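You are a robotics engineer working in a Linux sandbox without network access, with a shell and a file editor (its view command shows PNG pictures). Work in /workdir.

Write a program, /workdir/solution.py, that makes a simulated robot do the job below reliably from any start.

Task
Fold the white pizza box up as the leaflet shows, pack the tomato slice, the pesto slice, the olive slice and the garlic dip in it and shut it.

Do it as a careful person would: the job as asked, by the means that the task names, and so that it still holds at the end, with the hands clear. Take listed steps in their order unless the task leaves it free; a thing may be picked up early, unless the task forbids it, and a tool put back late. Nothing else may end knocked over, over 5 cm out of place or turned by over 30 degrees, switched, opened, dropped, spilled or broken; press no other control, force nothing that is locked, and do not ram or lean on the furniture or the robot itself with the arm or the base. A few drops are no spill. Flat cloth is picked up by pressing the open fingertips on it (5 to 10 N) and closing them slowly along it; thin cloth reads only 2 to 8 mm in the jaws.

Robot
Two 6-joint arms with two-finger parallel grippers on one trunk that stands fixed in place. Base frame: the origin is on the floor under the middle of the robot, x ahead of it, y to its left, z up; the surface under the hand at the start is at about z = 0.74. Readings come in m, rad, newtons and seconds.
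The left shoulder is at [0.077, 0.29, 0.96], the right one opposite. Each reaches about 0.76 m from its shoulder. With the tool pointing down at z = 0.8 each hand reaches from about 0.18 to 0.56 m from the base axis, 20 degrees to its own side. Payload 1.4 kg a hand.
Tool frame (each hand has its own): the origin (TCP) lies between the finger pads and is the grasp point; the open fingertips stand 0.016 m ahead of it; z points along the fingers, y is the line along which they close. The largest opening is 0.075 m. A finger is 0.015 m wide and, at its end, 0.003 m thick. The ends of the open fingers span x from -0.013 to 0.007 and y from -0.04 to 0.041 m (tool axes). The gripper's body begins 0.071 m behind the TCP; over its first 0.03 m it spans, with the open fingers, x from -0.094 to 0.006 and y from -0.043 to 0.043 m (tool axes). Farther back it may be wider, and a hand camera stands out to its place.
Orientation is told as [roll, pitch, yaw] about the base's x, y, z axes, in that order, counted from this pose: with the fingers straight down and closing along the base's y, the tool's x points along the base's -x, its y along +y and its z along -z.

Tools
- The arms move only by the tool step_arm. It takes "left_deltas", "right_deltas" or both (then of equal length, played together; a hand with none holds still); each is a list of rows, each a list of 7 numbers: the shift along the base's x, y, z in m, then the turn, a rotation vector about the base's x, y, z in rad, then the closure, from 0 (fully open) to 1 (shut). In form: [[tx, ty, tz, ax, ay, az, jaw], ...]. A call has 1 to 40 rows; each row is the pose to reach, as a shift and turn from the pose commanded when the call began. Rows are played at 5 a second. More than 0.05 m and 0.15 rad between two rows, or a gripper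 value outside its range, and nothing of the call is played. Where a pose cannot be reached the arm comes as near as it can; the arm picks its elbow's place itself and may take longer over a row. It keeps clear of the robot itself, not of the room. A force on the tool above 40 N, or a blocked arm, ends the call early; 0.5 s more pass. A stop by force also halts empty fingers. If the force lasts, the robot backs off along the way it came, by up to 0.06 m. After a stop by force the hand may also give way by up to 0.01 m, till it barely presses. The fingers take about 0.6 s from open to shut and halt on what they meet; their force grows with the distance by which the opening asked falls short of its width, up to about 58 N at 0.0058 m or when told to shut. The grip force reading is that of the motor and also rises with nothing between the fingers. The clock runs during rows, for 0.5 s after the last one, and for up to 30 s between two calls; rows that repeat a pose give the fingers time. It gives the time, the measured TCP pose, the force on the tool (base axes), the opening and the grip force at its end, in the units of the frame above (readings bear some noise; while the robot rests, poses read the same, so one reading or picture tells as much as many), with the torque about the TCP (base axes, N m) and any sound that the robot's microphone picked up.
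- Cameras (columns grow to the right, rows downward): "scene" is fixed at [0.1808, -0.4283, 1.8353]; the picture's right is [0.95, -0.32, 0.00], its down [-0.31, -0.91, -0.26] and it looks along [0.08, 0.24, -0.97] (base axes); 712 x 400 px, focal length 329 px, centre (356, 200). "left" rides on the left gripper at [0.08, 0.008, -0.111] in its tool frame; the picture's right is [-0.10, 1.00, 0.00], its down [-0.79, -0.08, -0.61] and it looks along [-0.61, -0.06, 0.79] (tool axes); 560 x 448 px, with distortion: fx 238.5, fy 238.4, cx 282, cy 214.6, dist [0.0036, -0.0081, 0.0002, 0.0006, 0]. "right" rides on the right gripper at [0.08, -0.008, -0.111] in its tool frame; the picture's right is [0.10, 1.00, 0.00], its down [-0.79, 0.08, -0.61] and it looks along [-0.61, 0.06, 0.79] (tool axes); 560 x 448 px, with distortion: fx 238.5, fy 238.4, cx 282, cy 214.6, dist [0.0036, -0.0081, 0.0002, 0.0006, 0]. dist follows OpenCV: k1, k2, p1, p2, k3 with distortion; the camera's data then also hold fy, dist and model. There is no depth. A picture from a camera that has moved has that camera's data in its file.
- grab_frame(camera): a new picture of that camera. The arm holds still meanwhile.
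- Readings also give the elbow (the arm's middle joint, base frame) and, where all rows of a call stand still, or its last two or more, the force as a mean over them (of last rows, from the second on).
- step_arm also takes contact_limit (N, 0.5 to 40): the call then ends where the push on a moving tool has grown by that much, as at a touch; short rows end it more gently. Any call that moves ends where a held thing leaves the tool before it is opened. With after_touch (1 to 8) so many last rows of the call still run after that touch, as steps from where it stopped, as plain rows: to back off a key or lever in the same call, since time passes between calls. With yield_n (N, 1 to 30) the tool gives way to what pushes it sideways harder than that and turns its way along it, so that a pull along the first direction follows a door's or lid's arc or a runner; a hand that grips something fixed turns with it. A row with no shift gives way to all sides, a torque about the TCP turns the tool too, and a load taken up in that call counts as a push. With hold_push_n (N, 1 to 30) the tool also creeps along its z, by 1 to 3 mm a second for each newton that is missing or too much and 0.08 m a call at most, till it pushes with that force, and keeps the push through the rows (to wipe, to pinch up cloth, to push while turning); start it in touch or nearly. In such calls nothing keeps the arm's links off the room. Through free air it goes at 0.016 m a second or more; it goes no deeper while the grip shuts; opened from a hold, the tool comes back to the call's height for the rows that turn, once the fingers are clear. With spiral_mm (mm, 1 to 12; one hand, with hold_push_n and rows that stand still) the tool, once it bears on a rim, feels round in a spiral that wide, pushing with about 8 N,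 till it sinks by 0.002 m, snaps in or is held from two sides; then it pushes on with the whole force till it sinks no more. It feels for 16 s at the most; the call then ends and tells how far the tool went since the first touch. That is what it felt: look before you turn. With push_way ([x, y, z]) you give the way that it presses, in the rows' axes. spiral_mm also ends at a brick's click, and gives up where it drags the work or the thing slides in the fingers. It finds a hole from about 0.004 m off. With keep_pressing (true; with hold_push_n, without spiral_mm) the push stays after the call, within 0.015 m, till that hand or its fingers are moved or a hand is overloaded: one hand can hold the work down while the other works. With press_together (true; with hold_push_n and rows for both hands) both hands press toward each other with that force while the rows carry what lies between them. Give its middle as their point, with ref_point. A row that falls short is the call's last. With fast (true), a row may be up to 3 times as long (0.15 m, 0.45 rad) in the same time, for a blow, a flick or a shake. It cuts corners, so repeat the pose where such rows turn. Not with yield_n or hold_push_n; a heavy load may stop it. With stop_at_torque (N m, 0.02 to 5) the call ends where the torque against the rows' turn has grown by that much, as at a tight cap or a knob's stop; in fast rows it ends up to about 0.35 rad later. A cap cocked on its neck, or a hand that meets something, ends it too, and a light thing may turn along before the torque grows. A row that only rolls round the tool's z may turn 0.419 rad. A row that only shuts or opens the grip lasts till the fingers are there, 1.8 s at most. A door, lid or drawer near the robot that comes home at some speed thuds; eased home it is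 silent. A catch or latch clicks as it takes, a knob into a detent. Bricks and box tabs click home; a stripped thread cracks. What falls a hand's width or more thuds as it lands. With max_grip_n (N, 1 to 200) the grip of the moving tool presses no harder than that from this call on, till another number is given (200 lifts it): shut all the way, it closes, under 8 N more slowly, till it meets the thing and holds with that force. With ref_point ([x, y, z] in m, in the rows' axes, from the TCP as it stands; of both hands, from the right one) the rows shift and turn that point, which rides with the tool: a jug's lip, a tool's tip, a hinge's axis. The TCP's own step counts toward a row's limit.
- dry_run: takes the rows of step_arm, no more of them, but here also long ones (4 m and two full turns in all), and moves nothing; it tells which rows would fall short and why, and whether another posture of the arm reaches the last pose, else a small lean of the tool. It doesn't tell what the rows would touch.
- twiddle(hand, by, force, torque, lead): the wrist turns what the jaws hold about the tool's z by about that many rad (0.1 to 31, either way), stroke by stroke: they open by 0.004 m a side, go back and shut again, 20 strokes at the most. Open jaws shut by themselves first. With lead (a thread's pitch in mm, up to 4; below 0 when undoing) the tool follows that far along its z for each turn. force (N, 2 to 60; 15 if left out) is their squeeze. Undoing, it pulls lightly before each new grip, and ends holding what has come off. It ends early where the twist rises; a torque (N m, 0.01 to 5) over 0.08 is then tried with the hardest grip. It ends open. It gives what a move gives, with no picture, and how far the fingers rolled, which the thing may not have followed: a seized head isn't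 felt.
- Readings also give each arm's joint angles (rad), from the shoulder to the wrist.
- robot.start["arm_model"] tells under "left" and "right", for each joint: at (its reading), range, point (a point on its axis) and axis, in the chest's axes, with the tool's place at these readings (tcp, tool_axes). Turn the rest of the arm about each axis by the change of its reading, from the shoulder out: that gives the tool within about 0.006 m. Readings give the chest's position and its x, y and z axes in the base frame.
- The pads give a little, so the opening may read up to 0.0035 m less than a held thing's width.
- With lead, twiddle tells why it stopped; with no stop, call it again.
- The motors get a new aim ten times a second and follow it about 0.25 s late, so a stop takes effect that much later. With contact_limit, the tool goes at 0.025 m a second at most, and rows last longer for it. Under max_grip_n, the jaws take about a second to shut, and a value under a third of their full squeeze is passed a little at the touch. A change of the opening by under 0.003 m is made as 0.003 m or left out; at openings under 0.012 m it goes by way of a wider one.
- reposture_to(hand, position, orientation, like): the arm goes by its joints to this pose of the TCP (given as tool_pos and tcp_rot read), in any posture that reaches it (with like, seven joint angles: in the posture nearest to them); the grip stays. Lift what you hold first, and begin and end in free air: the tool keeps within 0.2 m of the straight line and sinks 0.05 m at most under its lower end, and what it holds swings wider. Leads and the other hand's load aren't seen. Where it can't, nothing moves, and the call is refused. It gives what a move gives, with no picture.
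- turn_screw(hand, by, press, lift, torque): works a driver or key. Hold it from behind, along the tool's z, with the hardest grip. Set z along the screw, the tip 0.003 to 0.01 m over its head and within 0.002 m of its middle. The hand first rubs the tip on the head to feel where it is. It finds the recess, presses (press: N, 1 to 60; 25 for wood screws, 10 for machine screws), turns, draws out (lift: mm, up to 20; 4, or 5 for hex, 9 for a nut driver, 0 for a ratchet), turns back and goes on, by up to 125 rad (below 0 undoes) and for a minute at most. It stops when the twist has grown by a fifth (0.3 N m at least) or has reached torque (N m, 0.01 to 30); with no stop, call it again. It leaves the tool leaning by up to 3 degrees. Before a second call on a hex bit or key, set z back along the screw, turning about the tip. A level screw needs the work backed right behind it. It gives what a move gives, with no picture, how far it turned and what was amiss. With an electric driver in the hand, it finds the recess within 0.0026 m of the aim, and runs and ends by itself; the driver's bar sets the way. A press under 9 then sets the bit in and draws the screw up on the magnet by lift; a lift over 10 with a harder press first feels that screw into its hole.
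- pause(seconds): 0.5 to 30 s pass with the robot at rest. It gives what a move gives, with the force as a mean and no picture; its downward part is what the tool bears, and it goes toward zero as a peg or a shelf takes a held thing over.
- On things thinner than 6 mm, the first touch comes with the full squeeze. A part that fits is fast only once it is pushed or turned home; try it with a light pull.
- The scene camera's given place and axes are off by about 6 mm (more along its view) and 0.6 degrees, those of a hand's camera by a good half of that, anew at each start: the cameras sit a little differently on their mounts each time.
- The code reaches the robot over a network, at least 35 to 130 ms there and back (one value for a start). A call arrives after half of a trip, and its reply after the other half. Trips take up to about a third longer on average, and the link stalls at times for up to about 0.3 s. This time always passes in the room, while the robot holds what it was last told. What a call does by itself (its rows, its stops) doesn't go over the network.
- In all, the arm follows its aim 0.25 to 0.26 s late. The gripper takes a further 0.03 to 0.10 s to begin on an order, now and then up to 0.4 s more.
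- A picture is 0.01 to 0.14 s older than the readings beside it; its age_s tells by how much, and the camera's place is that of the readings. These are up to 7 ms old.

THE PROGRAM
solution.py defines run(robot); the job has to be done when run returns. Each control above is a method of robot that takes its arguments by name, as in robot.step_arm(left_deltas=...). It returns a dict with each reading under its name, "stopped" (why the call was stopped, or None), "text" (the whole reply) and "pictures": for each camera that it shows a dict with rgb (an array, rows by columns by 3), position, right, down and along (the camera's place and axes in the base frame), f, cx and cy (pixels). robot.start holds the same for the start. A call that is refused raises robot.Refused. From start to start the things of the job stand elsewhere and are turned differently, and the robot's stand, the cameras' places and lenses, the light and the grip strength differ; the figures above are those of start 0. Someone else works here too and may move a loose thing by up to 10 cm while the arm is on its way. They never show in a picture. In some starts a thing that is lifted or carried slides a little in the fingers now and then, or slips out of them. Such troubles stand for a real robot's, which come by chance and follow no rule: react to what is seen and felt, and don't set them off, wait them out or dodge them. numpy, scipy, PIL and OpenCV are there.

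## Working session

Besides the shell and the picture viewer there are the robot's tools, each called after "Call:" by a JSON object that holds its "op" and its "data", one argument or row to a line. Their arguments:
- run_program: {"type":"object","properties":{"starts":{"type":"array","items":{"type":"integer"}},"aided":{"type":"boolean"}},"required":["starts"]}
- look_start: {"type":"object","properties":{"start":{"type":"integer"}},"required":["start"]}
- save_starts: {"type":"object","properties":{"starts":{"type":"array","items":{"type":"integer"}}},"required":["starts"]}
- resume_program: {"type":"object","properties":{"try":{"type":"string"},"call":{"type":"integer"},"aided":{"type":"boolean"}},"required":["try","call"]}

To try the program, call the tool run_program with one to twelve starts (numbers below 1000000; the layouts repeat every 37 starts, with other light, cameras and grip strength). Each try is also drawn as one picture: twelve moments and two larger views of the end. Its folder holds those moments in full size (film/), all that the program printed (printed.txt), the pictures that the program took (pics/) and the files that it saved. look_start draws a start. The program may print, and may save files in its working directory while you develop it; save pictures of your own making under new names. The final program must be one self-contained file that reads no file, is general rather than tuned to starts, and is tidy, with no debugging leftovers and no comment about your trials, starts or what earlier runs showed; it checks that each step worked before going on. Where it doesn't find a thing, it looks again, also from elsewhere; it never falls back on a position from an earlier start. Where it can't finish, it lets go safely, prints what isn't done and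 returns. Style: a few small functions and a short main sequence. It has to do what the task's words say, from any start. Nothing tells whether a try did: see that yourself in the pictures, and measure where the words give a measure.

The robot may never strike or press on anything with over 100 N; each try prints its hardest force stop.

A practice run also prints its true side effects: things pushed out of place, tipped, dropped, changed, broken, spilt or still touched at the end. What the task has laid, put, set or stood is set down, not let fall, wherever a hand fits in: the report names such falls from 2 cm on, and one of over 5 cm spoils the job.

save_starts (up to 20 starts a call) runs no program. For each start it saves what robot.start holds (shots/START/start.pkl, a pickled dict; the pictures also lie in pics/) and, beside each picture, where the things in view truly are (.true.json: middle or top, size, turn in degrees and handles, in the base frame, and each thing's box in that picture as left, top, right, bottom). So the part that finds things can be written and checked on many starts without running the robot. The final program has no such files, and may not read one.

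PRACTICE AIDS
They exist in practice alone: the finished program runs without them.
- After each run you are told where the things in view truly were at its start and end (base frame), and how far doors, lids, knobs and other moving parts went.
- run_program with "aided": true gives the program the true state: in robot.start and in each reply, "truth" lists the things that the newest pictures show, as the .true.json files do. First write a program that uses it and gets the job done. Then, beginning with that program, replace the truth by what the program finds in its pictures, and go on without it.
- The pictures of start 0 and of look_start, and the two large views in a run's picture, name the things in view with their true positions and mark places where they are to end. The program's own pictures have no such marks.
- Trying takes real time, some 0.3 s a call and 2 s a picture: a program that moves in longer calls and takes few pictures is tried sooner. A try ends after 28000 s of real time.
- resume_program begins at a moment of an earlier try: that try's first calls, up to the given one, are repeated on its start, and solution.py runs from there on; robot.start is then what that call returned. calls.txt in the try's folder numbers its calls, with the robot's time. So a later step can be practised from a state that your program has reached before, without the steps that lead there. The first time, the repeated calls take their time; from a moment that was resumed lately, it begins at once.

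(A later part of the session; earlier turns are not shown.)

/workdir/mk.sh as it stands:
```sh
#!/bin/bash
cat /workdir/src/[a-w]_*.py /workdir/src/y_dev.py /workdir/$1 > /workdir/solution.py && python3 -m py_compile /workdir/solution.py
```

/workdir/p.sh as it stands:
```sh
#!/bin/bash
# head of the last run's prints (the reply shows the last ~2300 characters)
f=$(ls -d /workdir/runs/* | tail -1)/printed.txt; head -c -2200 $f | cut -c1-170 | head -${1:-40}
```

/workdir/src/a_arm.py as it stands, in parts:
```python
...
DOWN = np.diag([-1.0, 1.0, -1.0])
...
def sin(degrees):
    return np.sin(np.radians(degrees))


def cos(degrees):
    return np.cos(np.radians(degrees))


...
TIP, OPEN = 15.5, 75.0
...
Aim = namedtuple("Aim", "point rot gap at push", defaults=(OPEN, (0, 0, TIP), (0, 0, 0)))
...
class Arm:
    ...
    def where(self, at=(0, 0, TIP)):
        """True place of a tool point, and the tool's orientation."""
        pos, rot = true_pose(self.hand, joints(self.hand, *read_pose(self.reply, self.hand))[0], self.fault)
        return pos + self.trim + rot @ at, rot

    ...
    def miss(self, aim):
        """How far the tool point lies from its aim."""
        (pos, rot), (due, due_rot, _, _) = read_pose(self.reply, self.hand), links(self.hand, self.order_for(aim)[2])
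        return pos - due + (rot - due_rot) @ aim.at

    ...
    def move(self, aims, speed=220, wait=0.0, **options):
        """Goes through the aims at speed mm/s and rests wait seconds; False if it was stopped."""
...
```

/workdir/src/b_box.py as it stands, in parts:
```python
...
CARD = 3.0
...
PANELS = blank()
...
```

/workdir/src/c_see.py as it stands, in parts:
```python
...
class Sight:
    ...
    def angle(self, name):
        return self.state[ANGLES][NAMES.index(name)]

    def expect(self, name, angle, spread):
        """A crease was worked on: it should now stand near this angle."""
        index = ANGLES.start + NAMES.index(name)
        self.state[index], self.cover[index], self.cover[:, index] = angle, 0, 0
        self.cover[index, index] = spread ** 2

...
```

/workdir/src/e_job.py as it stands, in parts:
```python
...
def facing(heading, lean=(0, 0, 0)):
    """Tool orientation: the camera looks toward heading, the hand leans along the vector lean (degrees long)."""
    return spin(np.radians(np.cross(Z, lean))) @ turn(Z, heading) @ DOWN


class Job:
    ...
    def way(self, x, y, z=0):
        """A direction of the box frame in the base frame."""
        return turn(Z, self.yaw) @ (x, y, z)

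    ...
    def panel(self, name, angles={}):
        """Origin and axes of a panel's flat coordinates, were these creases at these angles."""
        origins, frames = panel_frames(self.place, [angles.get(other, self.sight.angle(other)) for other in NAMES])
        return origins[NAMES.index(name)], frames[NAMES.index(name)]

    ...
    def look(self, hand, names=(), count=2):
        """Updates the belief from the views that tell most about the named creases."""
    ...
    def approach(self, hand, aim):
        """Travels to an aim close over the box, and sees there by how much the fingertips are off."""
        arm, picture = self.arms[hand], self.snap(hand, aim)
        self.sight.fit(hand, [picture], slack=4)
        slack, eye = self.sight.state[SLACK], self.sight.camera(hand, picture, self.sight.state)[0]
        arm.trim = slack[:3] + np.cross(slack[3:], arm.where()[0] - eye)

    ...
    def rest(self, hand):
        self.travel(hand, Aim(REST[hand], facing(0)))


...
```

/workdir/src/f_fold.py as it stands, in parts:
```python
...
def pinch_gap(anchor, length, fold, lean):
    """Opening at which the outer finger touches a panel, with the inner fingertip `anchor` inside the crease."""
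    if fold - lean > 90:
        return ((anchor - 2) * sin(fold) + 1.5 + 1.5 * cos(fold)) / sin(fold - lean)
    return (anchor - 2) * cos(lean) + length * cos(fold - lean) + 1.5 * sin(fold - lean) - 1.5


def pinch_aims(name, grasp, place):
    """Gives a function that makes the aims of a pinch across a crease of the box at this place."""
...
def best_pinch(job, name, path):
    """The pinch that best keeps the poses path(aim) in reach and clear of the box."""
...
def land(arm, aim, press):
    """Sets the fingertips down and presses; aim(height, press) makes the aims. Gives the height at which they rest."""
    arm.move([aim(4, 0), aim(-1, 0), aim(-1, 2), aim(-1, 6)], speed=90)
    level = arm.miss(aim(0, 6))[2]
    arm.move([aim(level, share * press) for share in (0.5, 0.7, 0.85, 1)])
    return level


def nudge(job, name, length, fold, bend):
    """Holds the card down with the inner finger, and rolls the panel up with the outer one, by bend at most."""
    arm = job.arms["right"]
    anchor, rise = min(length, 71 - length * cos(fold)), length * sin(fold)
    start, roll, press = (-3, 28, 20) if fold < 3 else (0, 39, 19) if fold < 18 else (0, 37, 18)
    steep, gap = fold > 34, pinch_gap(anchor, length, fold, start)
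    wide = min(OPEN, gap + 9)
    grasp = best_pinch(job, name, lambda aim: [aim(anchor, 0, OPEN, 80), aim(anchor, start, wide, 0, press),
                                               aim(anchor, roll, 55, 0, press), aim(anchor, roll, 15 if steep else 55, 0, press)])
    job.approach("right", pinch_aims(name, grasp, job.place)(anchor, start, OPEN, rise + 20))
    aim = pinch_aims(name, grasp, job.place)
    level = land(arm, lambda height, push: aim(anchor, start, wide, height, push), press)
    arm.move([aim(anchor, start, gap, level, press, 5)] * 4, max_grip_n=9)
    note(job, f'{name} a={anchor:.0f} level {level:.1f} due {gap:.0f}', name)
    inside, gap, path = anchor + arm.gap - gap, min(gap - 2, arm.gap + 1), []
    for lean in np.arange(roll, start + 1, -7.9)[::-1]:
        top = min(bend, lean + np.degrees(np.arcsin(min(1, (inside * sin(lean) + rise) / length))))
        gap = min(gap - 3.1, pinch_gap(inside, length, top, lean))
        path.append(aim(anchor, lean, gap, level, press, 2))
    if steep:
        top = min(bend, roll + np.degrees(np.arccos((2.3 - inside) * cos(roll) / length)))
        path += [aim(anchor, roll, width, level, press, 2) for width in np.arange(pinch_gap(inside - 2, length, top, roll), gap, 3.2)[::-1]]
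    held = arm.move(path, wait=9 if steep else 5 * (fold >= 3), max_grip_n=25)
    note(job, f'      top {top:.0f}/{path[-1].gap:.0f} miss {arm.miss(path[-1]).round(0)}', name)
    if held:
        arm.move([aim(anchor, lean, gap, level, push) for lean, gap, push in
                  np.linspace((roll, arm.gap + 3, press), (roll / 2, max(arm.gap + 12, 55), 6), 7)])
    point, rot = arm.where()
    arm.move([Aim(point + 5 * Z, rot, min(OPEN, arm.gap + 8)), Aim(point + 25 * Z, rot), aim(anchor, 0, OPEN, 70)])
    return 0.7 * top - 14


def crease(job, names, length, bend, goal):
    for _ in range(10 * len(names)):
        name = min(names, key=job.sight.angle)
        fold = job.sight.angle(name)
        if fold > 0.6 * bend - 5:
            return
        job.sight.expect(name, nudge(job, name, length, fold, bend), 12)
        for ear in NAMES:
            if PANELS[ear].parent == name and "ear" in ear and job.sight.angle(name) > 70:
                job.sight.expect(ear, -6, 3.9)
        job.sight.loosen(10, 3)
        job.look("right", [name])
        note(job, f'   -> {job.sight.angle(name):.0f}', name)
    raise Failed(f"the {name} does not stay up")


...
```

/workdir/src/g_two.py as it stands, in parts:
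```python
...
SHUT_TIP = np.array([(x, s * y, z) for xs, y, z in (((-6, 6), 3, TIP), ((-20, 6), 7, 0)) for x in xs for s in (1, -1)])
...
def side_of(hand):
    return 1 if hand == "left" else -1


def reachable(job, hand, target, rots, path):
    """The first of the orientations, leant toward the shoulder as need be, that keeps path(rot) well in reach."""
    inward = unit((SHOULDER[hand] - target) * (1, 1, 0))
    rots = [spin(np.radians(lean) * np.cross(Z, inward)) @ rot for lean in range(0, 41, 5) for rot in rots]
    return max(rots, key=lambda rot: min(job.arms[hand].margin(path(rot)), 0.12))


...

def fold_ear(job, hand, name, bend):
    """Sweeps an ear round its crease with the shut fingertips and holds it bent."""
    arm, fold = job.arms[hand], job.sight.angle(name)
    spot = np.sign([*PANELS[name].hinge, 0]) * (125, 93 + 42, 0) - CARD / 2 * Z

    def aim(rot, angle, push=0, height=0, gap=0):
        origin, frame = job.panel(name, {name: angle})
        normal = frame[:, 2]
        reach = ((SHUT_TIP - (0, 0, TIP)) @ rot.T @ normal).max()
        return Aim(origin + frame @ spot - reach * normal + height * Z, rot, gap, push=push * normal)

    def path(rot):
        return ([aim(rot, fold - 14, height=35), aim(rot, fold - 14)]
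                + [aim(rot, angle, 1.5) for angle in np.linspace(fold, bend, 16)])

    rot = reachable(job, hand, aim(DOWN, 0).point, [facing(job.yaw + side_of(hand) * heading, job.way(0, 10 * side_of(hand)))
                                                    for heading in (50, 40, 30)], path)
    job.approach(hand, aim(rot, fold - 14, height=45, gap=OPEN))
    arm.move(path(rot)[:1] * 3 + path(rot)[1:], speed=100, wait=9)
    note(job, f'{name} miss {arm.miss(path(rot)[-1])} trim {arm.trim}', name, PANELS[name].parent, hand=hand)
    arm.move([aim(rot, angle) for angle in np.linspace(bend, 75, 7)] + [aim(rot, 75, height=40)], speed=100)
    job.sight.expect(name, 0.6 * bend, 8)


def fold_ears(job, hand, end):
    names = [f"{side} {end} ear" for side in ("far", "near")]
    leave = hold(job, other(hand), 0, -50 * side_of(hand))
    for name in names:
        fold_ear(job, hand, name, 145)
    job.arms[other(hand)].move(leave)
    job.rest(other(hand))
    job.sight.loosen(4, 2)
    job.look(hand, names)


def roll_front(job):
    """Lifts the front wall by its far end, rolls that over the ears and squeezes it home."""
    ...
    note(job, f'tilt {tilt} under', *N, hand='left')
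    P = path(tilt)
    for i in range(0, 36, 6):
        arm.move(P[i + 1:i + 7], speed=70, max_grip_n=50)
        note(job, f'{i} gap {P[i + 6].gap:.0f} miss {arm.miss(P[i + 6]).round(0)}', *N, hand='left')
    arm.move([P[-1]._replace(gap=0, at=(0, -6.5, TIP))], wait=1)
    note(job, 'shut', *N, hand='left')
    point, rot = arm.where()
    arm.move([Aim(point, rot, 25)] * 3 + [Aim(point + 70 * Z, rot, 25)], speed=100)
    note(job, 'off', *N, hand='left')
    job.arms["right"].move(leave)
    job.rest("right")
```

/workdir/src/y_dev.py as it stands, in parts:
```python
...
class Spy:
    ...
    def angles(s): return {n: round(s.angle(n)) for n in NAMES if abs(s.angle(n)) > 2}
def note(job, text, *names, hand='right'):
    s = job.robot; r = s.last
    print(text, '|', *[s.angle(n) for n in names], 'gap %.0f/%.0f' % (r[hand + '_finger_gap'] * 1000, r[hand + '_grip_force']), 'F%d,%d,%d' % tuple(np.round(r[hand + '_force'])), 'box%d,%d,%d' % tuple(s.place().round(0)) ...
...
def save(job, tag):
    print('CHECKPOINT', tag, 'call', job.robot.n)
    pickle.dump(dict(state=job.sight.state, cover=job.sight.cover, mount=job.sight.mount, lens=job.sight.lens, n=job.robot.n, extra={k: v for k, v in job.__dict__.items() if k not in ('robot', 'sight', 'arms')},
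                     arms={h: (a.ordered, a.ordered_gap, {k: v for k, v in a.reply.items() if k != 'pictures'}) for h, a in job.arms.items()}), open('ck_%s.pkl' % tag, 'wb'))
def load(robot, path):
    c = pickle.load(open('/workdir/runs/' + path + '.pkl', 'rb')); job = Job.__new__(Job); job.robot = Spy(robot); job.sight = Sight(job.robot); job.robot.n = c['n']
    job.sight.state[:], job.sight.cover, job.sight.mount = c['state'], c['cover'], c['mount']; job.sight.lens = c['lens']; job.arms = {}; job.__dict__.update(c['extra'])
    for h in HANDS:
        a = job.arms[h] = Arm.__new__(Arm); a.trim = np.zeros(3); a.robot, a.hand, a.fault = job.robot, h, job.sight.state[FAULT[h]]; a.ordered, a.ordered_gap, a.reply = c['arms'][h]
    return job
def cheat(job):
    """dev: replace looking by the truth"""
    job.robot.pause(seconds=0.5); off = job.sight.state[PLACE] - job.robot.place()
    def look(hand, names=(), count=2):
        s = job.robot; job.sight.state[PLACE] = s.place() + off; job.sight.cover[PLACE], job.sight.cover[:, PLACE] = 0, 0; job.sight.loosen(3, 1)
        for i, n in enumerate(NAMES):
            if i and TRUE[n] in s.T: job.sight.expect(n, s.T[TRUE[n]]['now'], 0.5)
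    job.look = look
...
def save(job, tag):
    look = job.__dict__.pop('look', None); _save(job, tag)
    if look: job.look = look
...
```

Call:
{"op": "resume_program", "data": {
  "try": "031_start8",
  "call": 73,
  "aided": true
}}

```text
start 8: the program ran to its end; ended at 398 s after 149 calls; force stops 0; side effects: none; picture: runs/045_start8/film.png
truly, at the start (base frame, m): white pizza box middle [0.399, -0.154, 0.741], turned -171.0 degrees; tomato slice middle [0.366, 0.359, 0.749], turned 42.0 degrees; white pizza box inside top [0.399, -0.156, 0.743], turned -171.0 degrees; pesto slice middle [0.314, 0.171, 0.749], turned 22.0 degrees; olive slice middle [0.558, 0.223, 0.749], turned 63.0 degrees; garlic dip middle [0.426, 0.245, 0.751], turned -50.0 degrees; white pizza box right front ear middle [0.263, -0.052, 0.741], turned to -0.0 degrees (shut 90.0, open 0.0); white pizza box front wall middle [0.38, -0.032, 0.741], turned to -0.0 degrees (shut 90.0, open 0.0); white pizza box wall top middle [0.375, -0.003, 0.741], turned to -0.0 degrees (shut 90.0, open 0.0); white pizza box right side middle [0.282, -0.173, 0.741], turned to 0.0 degrees (shut 90.0, open 0.0); white pizza box inner wall middle [0.371, 0.026, 0.741], turned to -0.0 degrees (shut 90.0, open 0.0); white pizza box left front ear middle [0.497, -0.015, 0.741], turned to -0.0 degrees (shut 90.0, open 0.0); white pizza box left side middle [0.516, -0.136, 0.741], turned to 0.0 degrees (shut 90.0, open 0.0); white pizza box right back ear middle [0.302, -0.294, 0.741], turned to 0.0 degrees (shut 90.0, open 0.0); white pizza box back wall middle [0.418, -0.276, 0.741], turned to -0.0 degrees (shut 90.0, open 0.0); white pizza box left back ear middle [0.535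, -0.257, 0.741], turned to 0.0 degrees (shut 90.0, open 0.0)
truly, at the end (base frame, m): white pizza box middle [0.353, -0.139, 0.742], turned -177.0 degrees; tomato slice middle [0.366, 0.359, 0.749], turned 42.0 degrees; white pizza box inside top [0.353, -0.141, 0.743], turned -177.0 degrees; pesto slice middle [0.314, 0.171, 0.749], turned 22.0 degrees; olive slice middle [0.558, 0.223, 0.749], turned 63.0 degrees; garlic dip middle [0.426, 0.245, 0.751], turned -50.0 degrees; white pizza box left side middle [0.47, -0.133, 0.743], turned to 4.0 degrees (shut 90.0, open 0.0); white pizza box left back ear middle [0.477, -0.255, 0.743], turned to 0.2 degrees (shut 90.0, open 0.0); white pizza box left front ear middle [0.464, -0.01, 0.743], turned to 0.1 degrees (shut 90.0, open 0.0); white pizza box back wall middle [0.359, -0.262, 0.742], turned to -0.0 degrees (shut 90.0, open 0.0); white pizza box front wall middle [0.346, -0.016, 0.742], turned to 0.1 degrees (shut 90.0, open 0.0); white pizza box wall top middle [0.344, 0.014, 0.742], turned to 0.3 degrees (shut 90.0, open 0.0); white pizza box inner wall middle [0.342, 0.043, 0.742], turned to 0.4 degrees (shut 90.0, open 0.0); white pizza box right side middle [0.235, -0.146, 0.742], turned to 0.2 degrees (shut 90.0, open 0.0); white pizza box left lid wing middle [0.474, -0.378, 0.742], turned to 0.1 degrees (shut 90.0, open 0.0); leaflet middle [0.696, -0.247, 0.873], turned -90.0 degrees
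truly, parts that move: white pizza box right front ear turns from 90 (shut) to 0 (open) degrees: -0 at the start, -0 to -0 on the way, 0 at the end; white pizza box front wall turns from 90 (shut) to 0 (open) degrees: -0 at the start, -0.1 to 0.2 on the way, 0.1 at the end; white pizza box wall top turns from 90 (shut) to 0 (open) degrees: -0 at the start, -0 to 8.9 on the way, 0.3 at the end; white pizza box right side turns from 90 (shut) to 0 (open) degrees: 0 at the start, 0 to 0.2 on the way, 0.2 at the end; white pizza box inner wall turns from 90 (shut) to 0 (open) degrees: -0 at the start, -0.1 to 8.2 on the way, 0.4 at the end; white pizza box left front ear turns from 90 (shut) to 0 (open) degrees: -0 at the start, -0 to 0.2 on the way, 0.1 at the end; white pizza box left side turns from 90 (shut) to 0 (open) degrees: 0 at the start, 0 to 17.4 on the way, 4 at the end; white pizza box right back ear turns from 90 (shut) to 0 (open) degrees: 0 at the start, 0 to 0.1 on the way, 0.1 at the end
(-3, 25, 0) 15.8(68,67/13) 16.5(65,64/12)
(-3, 25, 0.25) 16.4(67,66/12) 17.4(66,65/12)
(-3, 10, 0) 16.5(66,63/8) 16.4(64,63/7)
(-3, 10, 0.25) 15.9(67,64/10) 16.9(66,65/9)
(-3, 13, 0) 16.3(67,64/9) 15.6(64,63/10)
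(-3, 13, 0.25) 16.4(66,65/14) 16.2(64,64/11)
(-5, 25, 0)  1.3(63,59/0)  4.0(64,60/0)
(-5, 25, 0.25)  1.3(63,59/0)  4.0(62,58/0)
(-5, 10, 0)  1.1(60,59/0)  4.0(59,58/0)
(-5, 10, 0.25)  3.1(60,58/0)  4.0(59,58/0)
(-5, 13, 0)  2.8(60,59/0)  4.0(60,58/0)
(-5, 13, 0.25) 17.0(59,59/1)  4.0(59,58/0)
```

```bash
cd /workdir; python3 - <<'E'
s=open('src/f_fold.py').read()
a=s.index('def nudge'); b=s.index('def crease')
s=s[:a]+'''def nudge(job, name, length, fold, bend):
    """Holds the card down with the inner finger, and rolls the panel up with the outer one, by bend at most."""
    arm = job.arms["right"]
    anchor, rise = min(length, 71 - length * cos(fold)), length * sin(fold)
    start, roll, press = (-2, 30, 20) if fold < 3 else (0, 38, 19) if fold < 18 else (0, 37, 18)
    steep, gap = fold > 34, pinch_gap(anchor, length, fold, start)
    wide = min(OPEN, gap + 9)
    grasp = best_pinch(job, name, lambda aim: [aim(anchor, 0, OPEN, 80), aim(anchor, start, wide, 0, press),
                                               aim(anchor, roll, 55, 0, press), aim(anchor, roll, 15 if steep else 55, 0, press)])
    job.approach("right", pinch_aims(name, grasp, job.place)(anchor, start, OPEN, rise + 20))
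    aim = pinch_aims(name, grasp, job.place)
    level = land(arm, lambda height, push: aim(anchor, start, wide, height, push), press)
    at = np.array(aim(anchor, start, wide).at)
    drop = lambda: arm.where(at)[0][2] - arm.where(at * (1, -1, 1))[0][2]
    e = [drop()]
    if fold < 3:
        start += np.degrees((drop() - 2.6) / wide)
        arm.move([aim(anchor, start, wide, level, press)])
        e += [drop()]
    arm.move([aim(anchor, start, 71 if wide > 71 else gap, level, press)] + [aim(anchor, start, gap, level, press, 8)] * 3, max_grip_n=SQ)
    note(job, f'{name} a={anchor:.0f} e {np.array(e + [drop()])} due {gap:.0f}', name)
    inside, path = anchor + arm.gap - gap, []
    for lean in np.arange(roll, start + 1, -4)[::-1]:
        top = min(bend, lean + np.degrees(np.arcsin(min(1, (inside * sin(lean) + rise) / length))))
        gap = pinch_gap(inside, length, top, lean)
        path.append(aim(anchor, lean, gap, level, press, 2 if steep else 8))
    if steep:
        top = min(bend, roll + np.degrees(np.arccos((2.3 - inside) * cos(roll) / length)))
        path += [aim(anchor, roll, width, level, press, 2) for width in np.arange(pinch_gap(inside - 2, length, top, roll), gap, 3.2)[::-1]]
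    held = arm.move(path, wait=9 if steep else 5 * (fold >= 3), max_grip_n=20 if steep else SQ)
    note(job, f'      top {top:.0f}/{path[-1].gap:.0f} miss {arm.miss(path[-1]).round(0)}', name)
    if held:
        arm.move([aim(anchor, lean, gap, level, push) for lean, gap, push in
                  np.linspace((roll, arm.gap + 3, press), (roll / 2, max(arm.gap + 12, 55), 6), 7)])
    point, rot = arm.where()
    arm.move([Aim(point + 5 * Z, rot, min(OPEN, arm.gap + 8)), Aim(point + 25 * Z, rot), aim(anchor, 0, OPEN, 70)])
    return 0.7 * top - 14


SQ = 13
'''+s[b:]
open('src/f_fold.py','w').write(s)
E
cat > x2.py <<'E'
def run(robot):
    job=load(robot,'031_start8/ck_drag'); cheat(job)
    for k in range(2):
      for n,L in (('near side',53.5),('far side',53.5),('wall top',57.5),('flap',45),('near wing',45),('far wing',45)):
        try:
            nudge(job,n,L,job.sight.angle(n)+(job.sight.angle('inner wall')*.9 if n=='wall top' else 0),128); job.look('right')
        except Failed as e: print(e)
      print(job.robot.angles())
    save(job,'two')
E
./mk.sh x2.py
```

```text
(no output)
```

Call:
{"op": "resume_program", "data": {
  "try": "031_start8",
  "call": 73,
  "aided": true
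}}

```text
start 8: the program ran to its end; ended at 410 s after 103 calls; force stops 0; side effects: none; picture: runs/046_start8/film.png
truly, at the start (base frame, m): white pizza box middle [0.399, -0.154, 0.741], turned -171.0 degrees; tomato slice middle [0.366, 0.359, 0.749], turned 42.0 degrees; white pizza box inside top [0.399, -0.156, 0.743], turned -171.0 degrees; pesto slice middle [0.314, 0.171, 0.749], turned 22.0 degrees; olive slice middle [0.558, 0.223, 0.749], turned 63.0 degrees; garlic dip middle [0.426, 0.245, 0.751], turned -50.0 degrees; white pizza box right front ear middle [0.263, -0.052, 0.741], turned to -0.0 degrees (shut 90.0, open 0.0); white pizza box front wall middle [0.38, -0.032, 0.741], turned to -0.0 degrees (shut 90.0, open 0.0); white pizza box wall top middle [0.375, -0.003, 0.741], turned to -0.0 degrees (shut 90.0, open 0.0); white pizza box right side middle [0.282, -0.173, 0.741], turned to 0.0 degrees (shut 90.0, open 0.0); white pizza box inner wall middle [0.371, 0.026, 0.741], turned to -0.0 degrees (shut 90.0, open 0.0); white pizza box left front ear middle [0.497, -0.015, 0.741], turned to -0.0 degrees (shut 90.0, open 0.0); white pizza box left side middle [0.516, -0.136, 0.741], turned to 0.0 degrees (shut 90.0, open 0.0); white pizza box right back ear middle [0.302, -0.294, 0.741], turned to 0.0 degrees (shut 90.0, open 0.0); white pizza box back wall middle [0.418, -0.276, 0.741], turned to -0.0 degrees (shut 90.0, open 0.0); white pizza box left back ear middle [0.535, -0.257, 0.741], turned to 0.0 degrees (shut 90.0, open 0.0)
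truly, at the end (base frame, m): white pizza box middle [0.372, -0.126, 0.742], turned -176.0 degrees; tomato slice middle [0.366, 0.359, 0.749], turned 42.0 degrees; white pizza box inside top [0.372, -0.127, 0.743], turned -176.0 degrees; pesto slice middle [0.314, 0.171, 0.749], turned 22.0 degrees; olive slice middle [0.558, 0.223, 0.749], turned 63.0 degrees; garlic dip middle [0.426, 0.245, 0.751], turned -50.0 degrees; white pizza box left lid wing middle [0.493, -0.362, 0.754], turned to 37.7 degrees (shut 90.0, open 0.0); white pizza box lid middle [0.39, -0.366, 0.741], turned to 0.0 degrees (shut 90.0, open 0.0); white pizza box left back ear middle [0.496, -0.239, 0.754], turned to 0.0 degrees (shut 90.0, open 0.0); white pizza box lid flap middle [0.398, -0.475, 0.754], turned to 34.8 degrees (shut 90.0, open 0.0); white pizza box back wall middle [0.381, -0.249, 0.742], turned to -0.0 degrees (shut 90.0, open 0.0); leaflet middle [0.696, -0.247, 0.873], turned -90.0 degrees; white pizza box right lid wing middle [0.287, -0.378, 0.754], turned to 37.1 degrees (shut 90.0, open 0.0); white pizza box left side middle [0.487, -0.117, 0.754], turned to 26.8 degrees (shut 90.0, open 0.0); white pizza box right back ear middle [0.266, -0.256, 0.754], turned to 0.1 degrees (shut 90.0, open 0.0); white pizza box right side middle [0.257, -0.134, 0.754], turned to 26.9 degrees (shut 90.0, open 0.0)
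truly, parts that move: white pizza box right front ear turns from 90 (shut) to 0 (open) degrees: -0 at the start, -0.1 to -0 on the way, -0.1 at the end; white pizza box front wall turns from 90 (shut) to 0 (open) degrees: -0 at the start, -0.1 to 0.4 on the way, -0 at the end; white pizza box wall top turns from 90 (shut) to 0 (open) degrees: -0 at the start, -0 to 17.7 on the way, 3.7 at the end; white pizza box right side turns from 90 (shut) to 0 (open) degrees: 0 at the start, 0 to 38.7 on the way, 26.9 at the end; white pizza box inner wall turns from 90 (shut) to 0 (open) degrees: -0 at the start, -0 to 37.1 on the way, 16.3 at the end; white pizza box left front ear turns from 90 (shut) to 0 (open) degrees: -0 at the start, -0.1 to -0 on the way, -0.1 at the end; white pizza box left side turns from 90 (shut) to 0 (open) degrees: 0 at the start, 0 to 27.1 on the way, 26.8 at the end; white pizza box right back ear turns from 90 (shut) to 0 (open) degrees: 0 at the start, 0 to 0.2 on the way, 0.1 at the end
 67/8 F-8,1,24 box369,-149,5 
      top 39/57 miss [-5. -1.  1.] | 38.7 gap 60/4 F-4,0,18 box372,-149,5 
0 1 0 0.27 12.42 far side a=18 e [2.8 2.7 3.7] due 68 | 0.6 gap 68/8 F5,1,22 box373,-148,4 
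      top 40/57 miss [-0.  0. -1.] | 14.3 gap 59/0 F7,1,17 box371,-149,5 
0 1 0 0.3 12.23 wall top a=14 e [2.1 2.4 3.2] due 68 | 0.9 gap 67/13 F1,5,22 box371,-148,5 
      top 37/58 miss [ 3.  2. -2.] | 17.7 gap 61/7 F-2,6,19 box371,-148,5 
0 -1 0 0.45 12.6 flap a=26 e [1.7 2.3 3.2] due 68 | 0.1 gap 66/16 F0,-2,20 box371,-150,5 
      top 46/54 miss [ 1. -3. -1.] | 44.1 gap 56/5 F-1,-6,14 box371,-147,5 
0 -1 0 0.39 12.42 near wing a=26 e [1.8 1.7 2.8] due 68 | 0.4 gap 67/8 F-4,-2,18 box370,-145,4 
      top 46/54 miss [-5.  0. -1.] | 18.8 gap 55/0 F-5,1,18 box371,-145,5 
0 1 0 0.36 12.7 far wing a=26 e [2.6 2.6 3.7] due 68 | 0.6 gap 68/14 F5,0,21 box371,-145,5 
      top 48/55 miss [ 1. -2. -1.] | 45.9 gap 59/7 F6,-1,20 box371,-145,5 
{'flap': 19, 'far side': 14, 'far wing': 19, 'near side': 15, 'near wing': 19}
0 1 0 0.24 10.64 near side a=19 e [-0.8 -0.6] due 68 | 16.2 gap 68/12 F-6,1,18 box370,-145,4 
   ! 134 stopped in row 14 (right hand): the held thing left the tool
      top 67/52 miss [-9. -1.  6.] | 27.3 gap 50/0 F0,0,0 box384,-145,3 
0 1 0 0.26 10.64 (resync [ 6.2  2.9 -4.6]) far side a=19 e [0.3 1.4] due 68 | 14.8 gap 68/13 F4,1,21 box385,-145,3 
   ! 142 stopped in row 15 (right hand): the held thing left the tool
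      top 66/52 miss [10.  2.  6.] | 27.1 gap 53/0 F1,0,1 box372,-148,4 
0 1 0 0.29 10.59 (resync [-8.2 -2.9 -8.1]) wall top a=14 e [-0.   0.9] due 68 | 3.0 gap 68/12 F-1,3,21 box370,-148,4 
      top 54/56 miss [ 2.  1. -1.] | 15.9 gap 56/5 F0,7,16 box370,-152,4 
0 -1 0 0.47 10.37 flap a=28 e [-0.9  0.5] due 68 | 19.4 gap 66/10 F1,-4,18 box370,-153,4 
   ! 158 stopped in row 14 (right hand): the held thing left the tool
      top 79/44 miss [ 3. -9.  3.] | 35.0 gap 43/0 F0,0,0 box369,-136,4 
0 1 0 0.24 10.87 (resync [-2.5  6.8 -5.1]) near wing a=28 e [-0.8 -0. ] due 68 | 19.7 gap 69/14 F-4,1,23 box368,-133,4 
   ! 166 stopped in row 16 (right hand): the held thing left the tool
      top 82/45 miss [-8.  1.  4.] | 37.3 gap 46/0 F-2,1,2 box375,-128,6 
0 1 0 0.35 10.96 (resync [ 5.5  0.6 -4.2]) far wing a=28 e [0.  1.1] due 68 | 19.7 gap 69/14 F6,0,21 box376,-128,6 
      top 83/45 miss [ 1. -2. -2.] | 70.1 gap 45/6 F4,-1,16 box373,-126,5 
{'flap': 35, 'far side': 27, 'far wing': 38, 'near side': 27, 'near wing': 37}
CHECKPOINT two call 176
```

```bash
cd /workdir; ./p.sh
```

```text
0 1 0 0.44 12.42 near side a=18 e [1.5 1.8 2.5] due 68 | 0.2 gap 67/8 F-8,1,24 box369,-149,5 
      top 39/57 miss [-5. -1.  1.] | 38.7 gap 60/4 F-4,0,18 box372,-149,5 
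0 1 0 0.27 12.42 far side a=18 e [2.8 2.7 3.7] due 68 | 0.6 gap 68/8 F5,1,22 box373,-148,4 
      top 40/57 miss [-0.  0. -1.] | 14.3 gap 59/0 F7,1,17 box371,-149,5 
0 1 0 0.3 12.23 wall top a=14
```

```bash
cd /workdir; python3 - <<'E'
s=open('src/f_fold.py').read()
s=s.replace("2 if steep else 8))","8 - 3 * lean / roll if fold < 8 else 2 + 2 * lean / roll * (not steep)))").replace("drop() - 2.6","drop() - 2.3")
open('src/f_fold.py','w').write(s)
E
cat > x2.py <<'E'
def run(robot):
    job=load(robot,'046_start8/ck_two'); cheat(job)
    for k in range(3):
      for n,L,b in (('near side',53.5,155),('far side',53.5,155),('flap',45,128),('near wing',45,128),('far wing',45,128)):
        if job.sight.angle(n)>.6*b-5: continue
        try:
            nudge(job,n,L,job.sight.angle(n),b); job.look('right')
        except Failed as e: print(e)
      print(job.robot.angles())
    save(job,'three')
E
./mk.sh x2.py
```

```text
(no output)
```

Call:
{"op": "resume_program", "data": {
  "try": "046_start8",
  "call": 176,
  "aided": true
}}

```text
start 8: the program ran to its end; ended at 640 s after 81 calls; force stops 0; side effects: none; picture: runs/047_start8/film.png
truly, at the start (base frame, m): white pizza box middle [0.399, -0.154, 0.741], turned -171.0 degrees; tomato slice middle [0.366, 0.359, 0.749], turned 42.0 degrees; white pizza box inside top [0.399, -0.156, 0.743], turned -171.0 degrees; pesto slice middle [0.314, 0.171, 0.749], turned 22.0 degrees; olive slice middle [0.558, 0.223, 0.749], turned 63.0 degrees; garlic dip middle [0.426, 0.245, 0.751], turned -50.0 degrees; white pizza box right front ear middle [0.263, -0.052, 0.741], turned to -0.0 degrees (shut 90.0, open 0.0); white pizza box front wall middle [0.38, -0.032, 0.741], turned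 to -0.0 degrees (shut 90.0, open 0.0); white pizza box wall top middle [0.375, -0.003, 0.741], turned to -0.0 degrees (shut 90.0, open 0.0); white pizza box right side middle [0.282, -0.173, 0.741], turned to 0.0 degrees (shut 90.0, open 0.0); white pizza box inner wall middle [0.371, 0.026, 0.741], turned to -0.0 degrees (shut 90.0, open 0.0); white pizza box left front ear middle [0.497, -0.015, 0.741], turned to -0.0 degrees (shut 90.0, open 0.0); white pizza box left side middle [0.516, -0.136, 0.741], turned to 0.0 degrees (shut 90.0, open 0.0); white pizza box right back ear middle [0.302, -0.294, 0.741], turned to 0.0 degrees (shut 90.0, open 0.0); white pizza box back wall middle [0.418, -0.276, 0.741], turned to -0.0 degrees (shut 90.0, open 0.0); white pizza box left back ear middle [0.535, -0.257, 0.741], turned to 0.0 degrees (shut 90.0, open 0.0)
truly, at the end (base frame, m): white pizza box middle [0.343, -0.132, 0.741], turned -173.0 degrees; tomato slice middle [0.366, 0.359, 0.749], turned 42.0 degrees; white pizza box inside top [0.343, -0.133, 0.743], turned -173.0 degrees; pesto slice middle [0.314, 0.171, 0.749], turned 22.0 degrees; olive slice middle [0.558, 0.223, 0.749], turned 63.0 degrees; garlic dip middle [0.426, 0.245, 0.751], turned -50.0 degrees; white pizza box left side middle [0.434, -0.12, 0.768], turned to 88.3 degrees (shut 90.0, open 0.0); white pizza box left back ear middle [0.456, -0.24, 0.768], turned to -12.8 degrees (shut 90.0, open 0.0); white pizza box left front ear middle [0.425, 0.001, 0.768], turned to -12.5 degrees (shut 90.0, open 0.0); white pizza box back wall middle [0.358, -0.254, 0.742], turned to 0.0 degrees (shut 90.0, open 0.0); white pizza box front wall middle [0.327, -0.009, 0.742], turned to 0.4 degrees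 (shut 90.0, open 0.0); white pizza box right side middle [0.251, -0.143, 0.768], turned to 88.1 degrees (shut 90.0, open 0.0); white pizza box wall top middle [0.323, 0.02, 0.742], turned to 3.8 degrees (shut 90.0, open 0.0); white pizza box inner wall middle [0.32, 0.048, 0.751], turned to 16.3 degrees (shut 90.0, open 0.0); white pizza box right back ear middle [0.259, -0.265, 0.768], turned to -13.1 degrees (shut 90.0, open 0.0); white pizza box right front ear middle [0.229, -0.023, 0.768], turned to -12.8 degrees (shut 90.0, open 0.0)
truly, parts that move: white pizza box right front ear turns from 90 (shut) to 0 (open) degrees: -0 at the start, -28.8 to -0 on the way, -12.8 at the end; white pizza box front wall turns from 90 (shut) to 0 (open) degrees: -0 at the start, -0.1 to 0.4 on the way, 0.4 at the end; white pizza box wall top turns from 90 (shut) to 0 (open) degrees: -0 at the start, -0 to 17.7 on the way, 3.8 at the end; white pizza box right side turns from 90 (shut) to 0 (open) degrees: 0 at the start, 0 to 148.5 on the way, 88.1 at the end; white pizza box inner wall turns from 90 (shut) to 0 (open) degrees: -0 at the start, -0 to 37.1 on the way, 16.3 at the end; white pizza box left front ear turns from 90 (shut) to 0 (open) degrees: -0 at the start, -29.7 to -0 on the way, -12.5 at the end; white pizza box left side turns from 90 (shut) to 0 (open) degrees: 0 at the start, 0 to 148.7 on the way, 88.3 at the end; white pizza box right back ear turns from 90 (shut) to 0 (open) degrees: 0 at the start, -29.3 to 0.2 on the way, -13.1 at the end
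0 1 0 0.23 10.87 near side a=23 e [-0.3  0.4] due 68 | 27.5 gap 68/14 F-6,0,21 box371,-126,4 
      top 83/50 miss [-2. -0.  1.] | 84.3 gap 51/0 F-5,1,21 box372,-126,4 
0 1 0 0.22 10.87 far side a=23 e [0.4 1.6] due 68 | 27.9 gap 67/8 F5,0,18 box371,-126,4 
      top 81/50 miss [ 2.  1. -1.] | 80.6 gap 49/0 F4,0,17 box369,-126,4 
0 -1 0 0.51 10.87 flap a=34 e [-0.6  1.3] due 68 | 48.9 gap 60/1 F3,-2,19 box367,-127,4 
      top 128/16 miss [ 1. -0. -0.] | 151.2 gap 15/0 F2,-5,20 box367,-127,4 
0 1 0 0.25 10.87 near wing a=35 e [-0.9  1.5] due 68 | 50.5 gap 61/2 F-5,1,21 box366,-125,4 
      top 128/17 miss [-3.  2.  2.] | 148.0 gap 17/0 F-3,1,19 box367,-125,4 
0 1 0 0.43 10.85 far wing a=35 e [0.1 1.9] due 68 | 51.2 gap 61/1 F5,0,22 box367,-125,4 
      top 128/17 miss [-1.  0. -2.] | 147.3 gap 17/0 F4,4,22 box367,-125,5 
{'flap': 87, 'far side': 44, 'far wing': 88, 'near side': 46, 'near wing': 88}
25 1 0 0.2 10.87 (resync [-2.3  1.8 -1.5]) near side a=34 e [-0.6  0.5] due 69 | 56.6 gap 60/0 F-4,-1,11 box365,-124,4 
      top 148/11 miss [-8. -1.  6.] | 142.7 gap 12/8 F-5,0,18 box366,-124,4 
0 -1 0 0.34 10.87 (resync [ 1.6 -1.5  2.4]) far side a=33 e [0.5 1.9] due 69 | 54.2 gap 60/1 F4,1,20 box369,-125,4 
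   ! 237 stopped in row 19 (right hand): the held thing left the tool
      top 146/10 miss [21.  2. 12.] | 120.8 gap 10/2 F1,1,3 box363,-126,4 
{'wall top': 4, 'inner wall': 16, 'far side': 71, 'near side': 84}
25 1 0 0.2 10.87 (resync [-10.5  -3.2  -8.5]) near side a=54 e [-0.7  1.1] due 57 | 88.9 gap 52/1 F-5,-1,16 box347,-129,6 
      top 155/19 miss [-10.  -1.   5.] | 148.5 gap 20/7 F-5,-1,18 box348,-129,6 
0 -1 0 0.47 10.87 far side a=54 e [0.4 2.2] due 69 | 80.9 gap 60/0 F4,3,22 box349,-129,6 
      top 155/18 miss [4. 1. 3.] | 148.7 gap 19/8 F5,1,16 box344,-132,7 
{'wall top': 4, 'inner wall': 16, 'far side': 88, 'far front ear': -12, 'far back ear': -13, 'near side': 88, 'near front ear': -13, 'near back ear': -13}
CHECKPOINT three call 257
```

```bash
cd /workdir; cat > p.sh <<'E'
#!/bin/bash
# head of the last run's prints (the reply shows the last ~2300 characters)
f=$(ls -d /workdir/runs/* | tail -1)/printed.txt; head -c -1900 $f | cut -c1-170 | head -${1:-40}; echo; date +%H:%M
E
./p.sh
```

```text
0 1 0 0.23 10.87 near side a=23 e [-0.3  0.4] due 68 | 27.5 gap 68/14 F-6,0,21 box371

17:57
```

```bash
cd /workdir; python3 - <<'E'
s=open('src/f_fold.py').read()
s=s.replace("inside, path = anchor + arm.gap - gap, []","inside, path = anchor + (arm.gap - gap) * (not steep), []")
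s=s.replace("[aim(anchor, start, gap, level, press, 8)] * 3, max_grip_n=SQ)","[aim(anchor, start, gap, level, press, 8 if fold < 8 else 5)] * 3, max_grip_n=SQ)")
open('src/f_fold.py','w').write(s)
s=open('src/g_two.py').read()
a=s.index('def fold_ear('); b=s.index('def fold_ears')
s=s[:a]+'''def sweep(job, name, spot, rot, angles, force):
    """Aims that lower the shut fingertips behind a panel and push it, at a spot on it, through these angles."""
    def aim(angle, push=0, height=0):
        origin, frame = job.panel(name, {name: angle})
        normal = frame[:, 2]
        reach = ((SHUT_TIP - (0, 0, TIP)) @ rot.T @ normal).max()
        return Aim(origin + frame @ (*spot, -CARD / 2) - reach * normal + height * Z, rot, 0, push=push * normal)

    return [aim(angles[0] - 14, height=38), aim(angles[0] - 14)] + [aim(angle, force) for angle in angles]


def fold_ear(job, hand, name, bend):
    """Sweeps an ear round its crease and holds it bent, then pushes its side wall upright again."""
    arm, side, signs = job.arms[hand], PANELS[name].parent, np.sign(PANELS[name].hinge)

    def paths(rot):
        return (sweep(job, name, signs * (125, 135), rot, np.linspace(job.sight.angle(name), bend, 16), 1.5),
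                sweep(job, name, signs * (125, 135), rot, np.linspace(85, bend, 6), 0)[::-1],
                sweep(job, side, signs * (130, 65), rot, (70, 80, 90, 96), 2))

    rots = [facing(job.yaw + side_of(hand) * heading, job.way(0, 10 * side_of(hand))) for heading in (50, 40, 30)]
    bending, easing, righting = paths(reachable(job, hand, paths(DOWN)[0][0].point, rots, lambda rot: sum(paths(rot), [])))
    job.approach(hand, bending[0]._replace(point=bending[0].point + 8 * Z, gap=OPEN))
    bending, easing, righting = paths(bending[0].rot)
    arm.move(bending[:1] * 3 + bending[1:], speed=100, wait=9)
    note(job, f'{name} miss {arm.miss(bending[-1])} trim {arm.trim}', name, side, hand=hand)
    arm.move(easing + righting, speed=100, wait=1)
    note(job, f'    righted miss {arm.miss(righting[-1])}', name, side, hand=hand)
    arm.move(righting[2::-1], speed=100)
    job.sight.expect(name, 0.6 * bend, 8)
    job.sight.expect(side, 88, 3.9)


'''+s[b:]
s=s.replace('''    arm.move([Aim(point, rot, 25)] * 3 + [Aim(point + 70 * Z, rot, 25)], speed=100)''','''    arm.move([Aim(point, rot, 28)] * 3 + [Aim(point + job.way(0, 12, 55), facing(job.yaw, job.way(-tilt, 12)), 28)], speed=100)''')
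open('src/g_two.py','w').write(s)
E
cat > x2.py <<'E'
def run(robot):
    job=load(robot,'047_start8/ck_three'); cheat(job); job.look('right'); job.rest('right')
    fold_ears(job,'left','front'); print(job.robot.angles()); save(job,'ears')
    roll_front(job); print(job.robot.angles()); save(job,'front')
E
./mk.sh x2.py
```

```text
(no output)
```

Call:
{"op": "resume_program", "data": {
  "try": "047_start8",
  "call": 257,
  "aided": true
}}

```text
start 8: the program crashed; ended at 686 s after 13 calls; force stops 0; side effects: slice box is still touched; picture: runs/048_start8/film.png
truly, at the start (base frame, m): white pizza box middle [0.399, -0.154, 0.741], turned -171.0 degrees; tomato slice middle [0.366, 0.359, 0.749], turned 42.0 degrees; white pizza box inside top [0.399, -0.156, 0.743], turned -171.0 degrees; pesto slice middle [0.314, 0.171, 0.749], turned 22.0 degrees; olive slice middle [0.558, 0.223, 0.749], turned 63.0 degrees; garlic dip middle [0.426, 0.245, 0.751], turned -50.0 degrees; white pizza box right front ear middle [0.263, -0.052, 0.741], turned to -0.0 degrees (shut 90.0, open 0.0); white pizza box front wall middle [0.38, -0.032, 0.741], turned to -0.0 degrees (shut 90.0, open 0.0); white pizza box wall top middle [0.375, -0.003, 0.741], turned to -0.0 degrees (shut 90.0, open 0.0); white pizza box right side middle [0.282, -0.173, 0.741], turned to 0.0 degrees (shut 90.0, open 0.0); white pizza box inner wall middle [0.371, 0.026, 0.741], turned to -0.0 degrees (shut 90.0, open 0.0); white pizza box left front ear middle [0.497, -0.015, 0.741], turned to -0.0 degrees (shut 90.0, open 0.0); white pizza box left side middle [0.516, -0.136, 0.741], turned to 0.0 degrees (shut 90.0, open 0.0); white pizza box right back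 ear middle [0.302, -0.294, 0.741], turned to 0.0 degrees (shut 90.0, open 0.0); white pizza box back wall middle [0.418, -0.276, 0.741], turned to -0.0 degrees (shut 90.0, open 0.0); white pizza box left back ear middle [0.535, -0.257, 0.741], turned to 0.0 degrees (shut 90.0, open 0.0)
truly, at the end (base frame, m): white pizza box middle [0.341, -0.126, 0.741], turned -173.0 degrees; tomato slice middle [0.366, 0.359, 0.749], turned 42.0 degrees; white pizza box inside top [0.341, -0.127, 0.743], turned -173.0 degrees; pesto slice middle [0.314, 0.171, 0.749], turned 22.0 degrees; olive slice middle [0.558, 0.223, 0.749], turned 63.0 degrees; garlic dip middle [0.426, 0.245, 0.751], turned -50.0 degrees; white pizza box back wall middle [0.356, -0.248, 0.742], turned to 0.0 degrees (shut 90.0, open 0.0); white pizza box right front ear middle [0.228, -0.017, 0.768], turned to -12.8 degrees (shut 90.0, open 0.0); white pizza box left back ear middle [0.454, -0.234, 0.768], turned to -12.8 degrees (shut 90.0, open 0.0); white pizza box left side middle [0.433, -0.114, 0.768], turned to 88.5 degrees (shut 90.0, open 0.0); white pizza box right side middle [0.249, -0.137, 0.768], turned to 88.0 degrees (shut 90.0, open 0.0); white pizza box right back ear middle [0.258, -0.259, 0.768], turned to -13.1 degrees (shut 90.0, open 0.0); white pizza box front wall middle [0.326, -0.003, 0.742], turned to 0.1 degrees (shut 90.0, open 0.0); white pizza box wall top middle [0.322, 0.026, 0.742], turned to 3.8 degrees (shut 90.0, open 0.0); white pizza box inner wall middle [0.319, 0.054, 0.751], turned to 16.2 degrees (shut 90.0, open 0.0); white pizza box left front ear middle [0.392, -0.023, 0.769], turned to 85.1 degrees (shut 90.0, open 0.0)
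truly, parts that move: white pizza box right front ear turns from 90 (shut) to 0 (open) degrees: -0 at the start, -28.8 to -0 on the way, -12.8 at the end; white pizza box front wall turns from 90 (shut) to 0 (open) degrees: -0 at the start, -0 to 0.4 on the way, 0.1 at the end; white pizza box wall top turns from 90 (shut) to 0 (open) degrees: -0 at the start, -0 to 3.8 on the way, 3.8 at the end; white pizza box right side turns from 90 (shut) to 0 (open) degrees: 0 at the start, 0 to 148.5 on the way, 88 at the end; white pizza box inner wall turns from 90 (shut) to 0 (open) degrees: -0 at the start, -0 to 16.3 on the way, 16.2 at the end; white pizza box left front ear turns from 90 (shut) to 0 (open) degrees: -0 at the start, -29.7 to 143.5 on the way, 85.1 at the end; white pizza box left side turns from 90 (shut) to 0 (open) degrees: 0 at the start, 0 to 148.7 on the way, 88.5 at the end; white pizza box right back ear turns from 90 (shut) to 0 (open) degrees: 0 at the start, -29.3 to 0.1 on the way, -13.1 at the end
(resync [-2.6 -1.2 -1.7]) hold level 1.2 | gap 4/0 F0,-2,23 box342,-127,7 
far front ear miss [ 4.  -2.4  1. ] trim [ 1.6 -1.  -0.5] | 143.5 81.5 gap 0/44 F-1,1,1 box342,-127,7 
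    righted miss [-0.5  1.5 -2. ] | 85.1 92.0 gap 0/44 F4,-1,-2 box342,-126,7 
   ! 270 stopped in row 8 (left hand): the arm was blocked (arm near the robot's body) left hand out of reach, approached as far as the arm can: row 7 (row 7: the arm would meet the robot's body; short by 0.004 m and 0.0 rad)
Traceback (most recent call last):
  File "solution.py", line 1036, in run
    fold_ears(job,'left','front'); print(job.robot.angles()); save(job,'ears')
    ~~~~~~~~~^^^^^^^^^^^^^^^^^^^^
  File "solution.py", line 916, in fold_ears
    fold_ear(job, hand, name, 145)
    ~~~~~~~~^^^^^^^^^^^^^^^^^^^^^^
  File "solution.py", line 901, in fold_ear
    job.approach(hand, bending[0]._replace(point=bending[0].point + 8 * Z, gap=OPEN))
    ~~~~~~~~~~~~^^^^^^^^^^^^^^^^^^^^^^^^^^^^^^^^^^^^^^^^^^^^^^^^^^^^^^^^^^^^^^^^^^^^^
  File "solution.py", line 642, in approach
    arm, picture = self.arms[hand], self.snap(hand, aim)
                                    ~~~~~~~~~^^^^^^^^^^^
  File "solution.py", line 614, in snap
    self.travel(hand, aim)
    ~~~~~~~~~~~^^^^^^^^^^^
  File "solution.py", line 668, in travel
    arm.move(max(ways, key=lambda way: min(room(way), enough)), wait=0.2)
    ~~~~~~~~^^^^^^^^^^^^^^^^^^^^^^^^^^^^^^^^^^^^^^^^^^^^^^^^^^^^^^^^^^^^^
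  File "solution.py", line 182, in move
    return all(self.play(steps[i:i + 40], options) for i in range(0, len(steps), 40))
  File "solution.py", line 182, in <genexpr>
    return all(self.play(steps[i:i + 40], options) for i in range(0, len(steps), 40))
               ~~~~~~~~~^^^^^^^^^^^^^^^^^^^^^^^^^^
  File "solution.py", line 194, in play
    raise Failed(f"the {self.hand} arm falls short of its aim")
<run_path>.Failed: the left arm falls short of its aim
```

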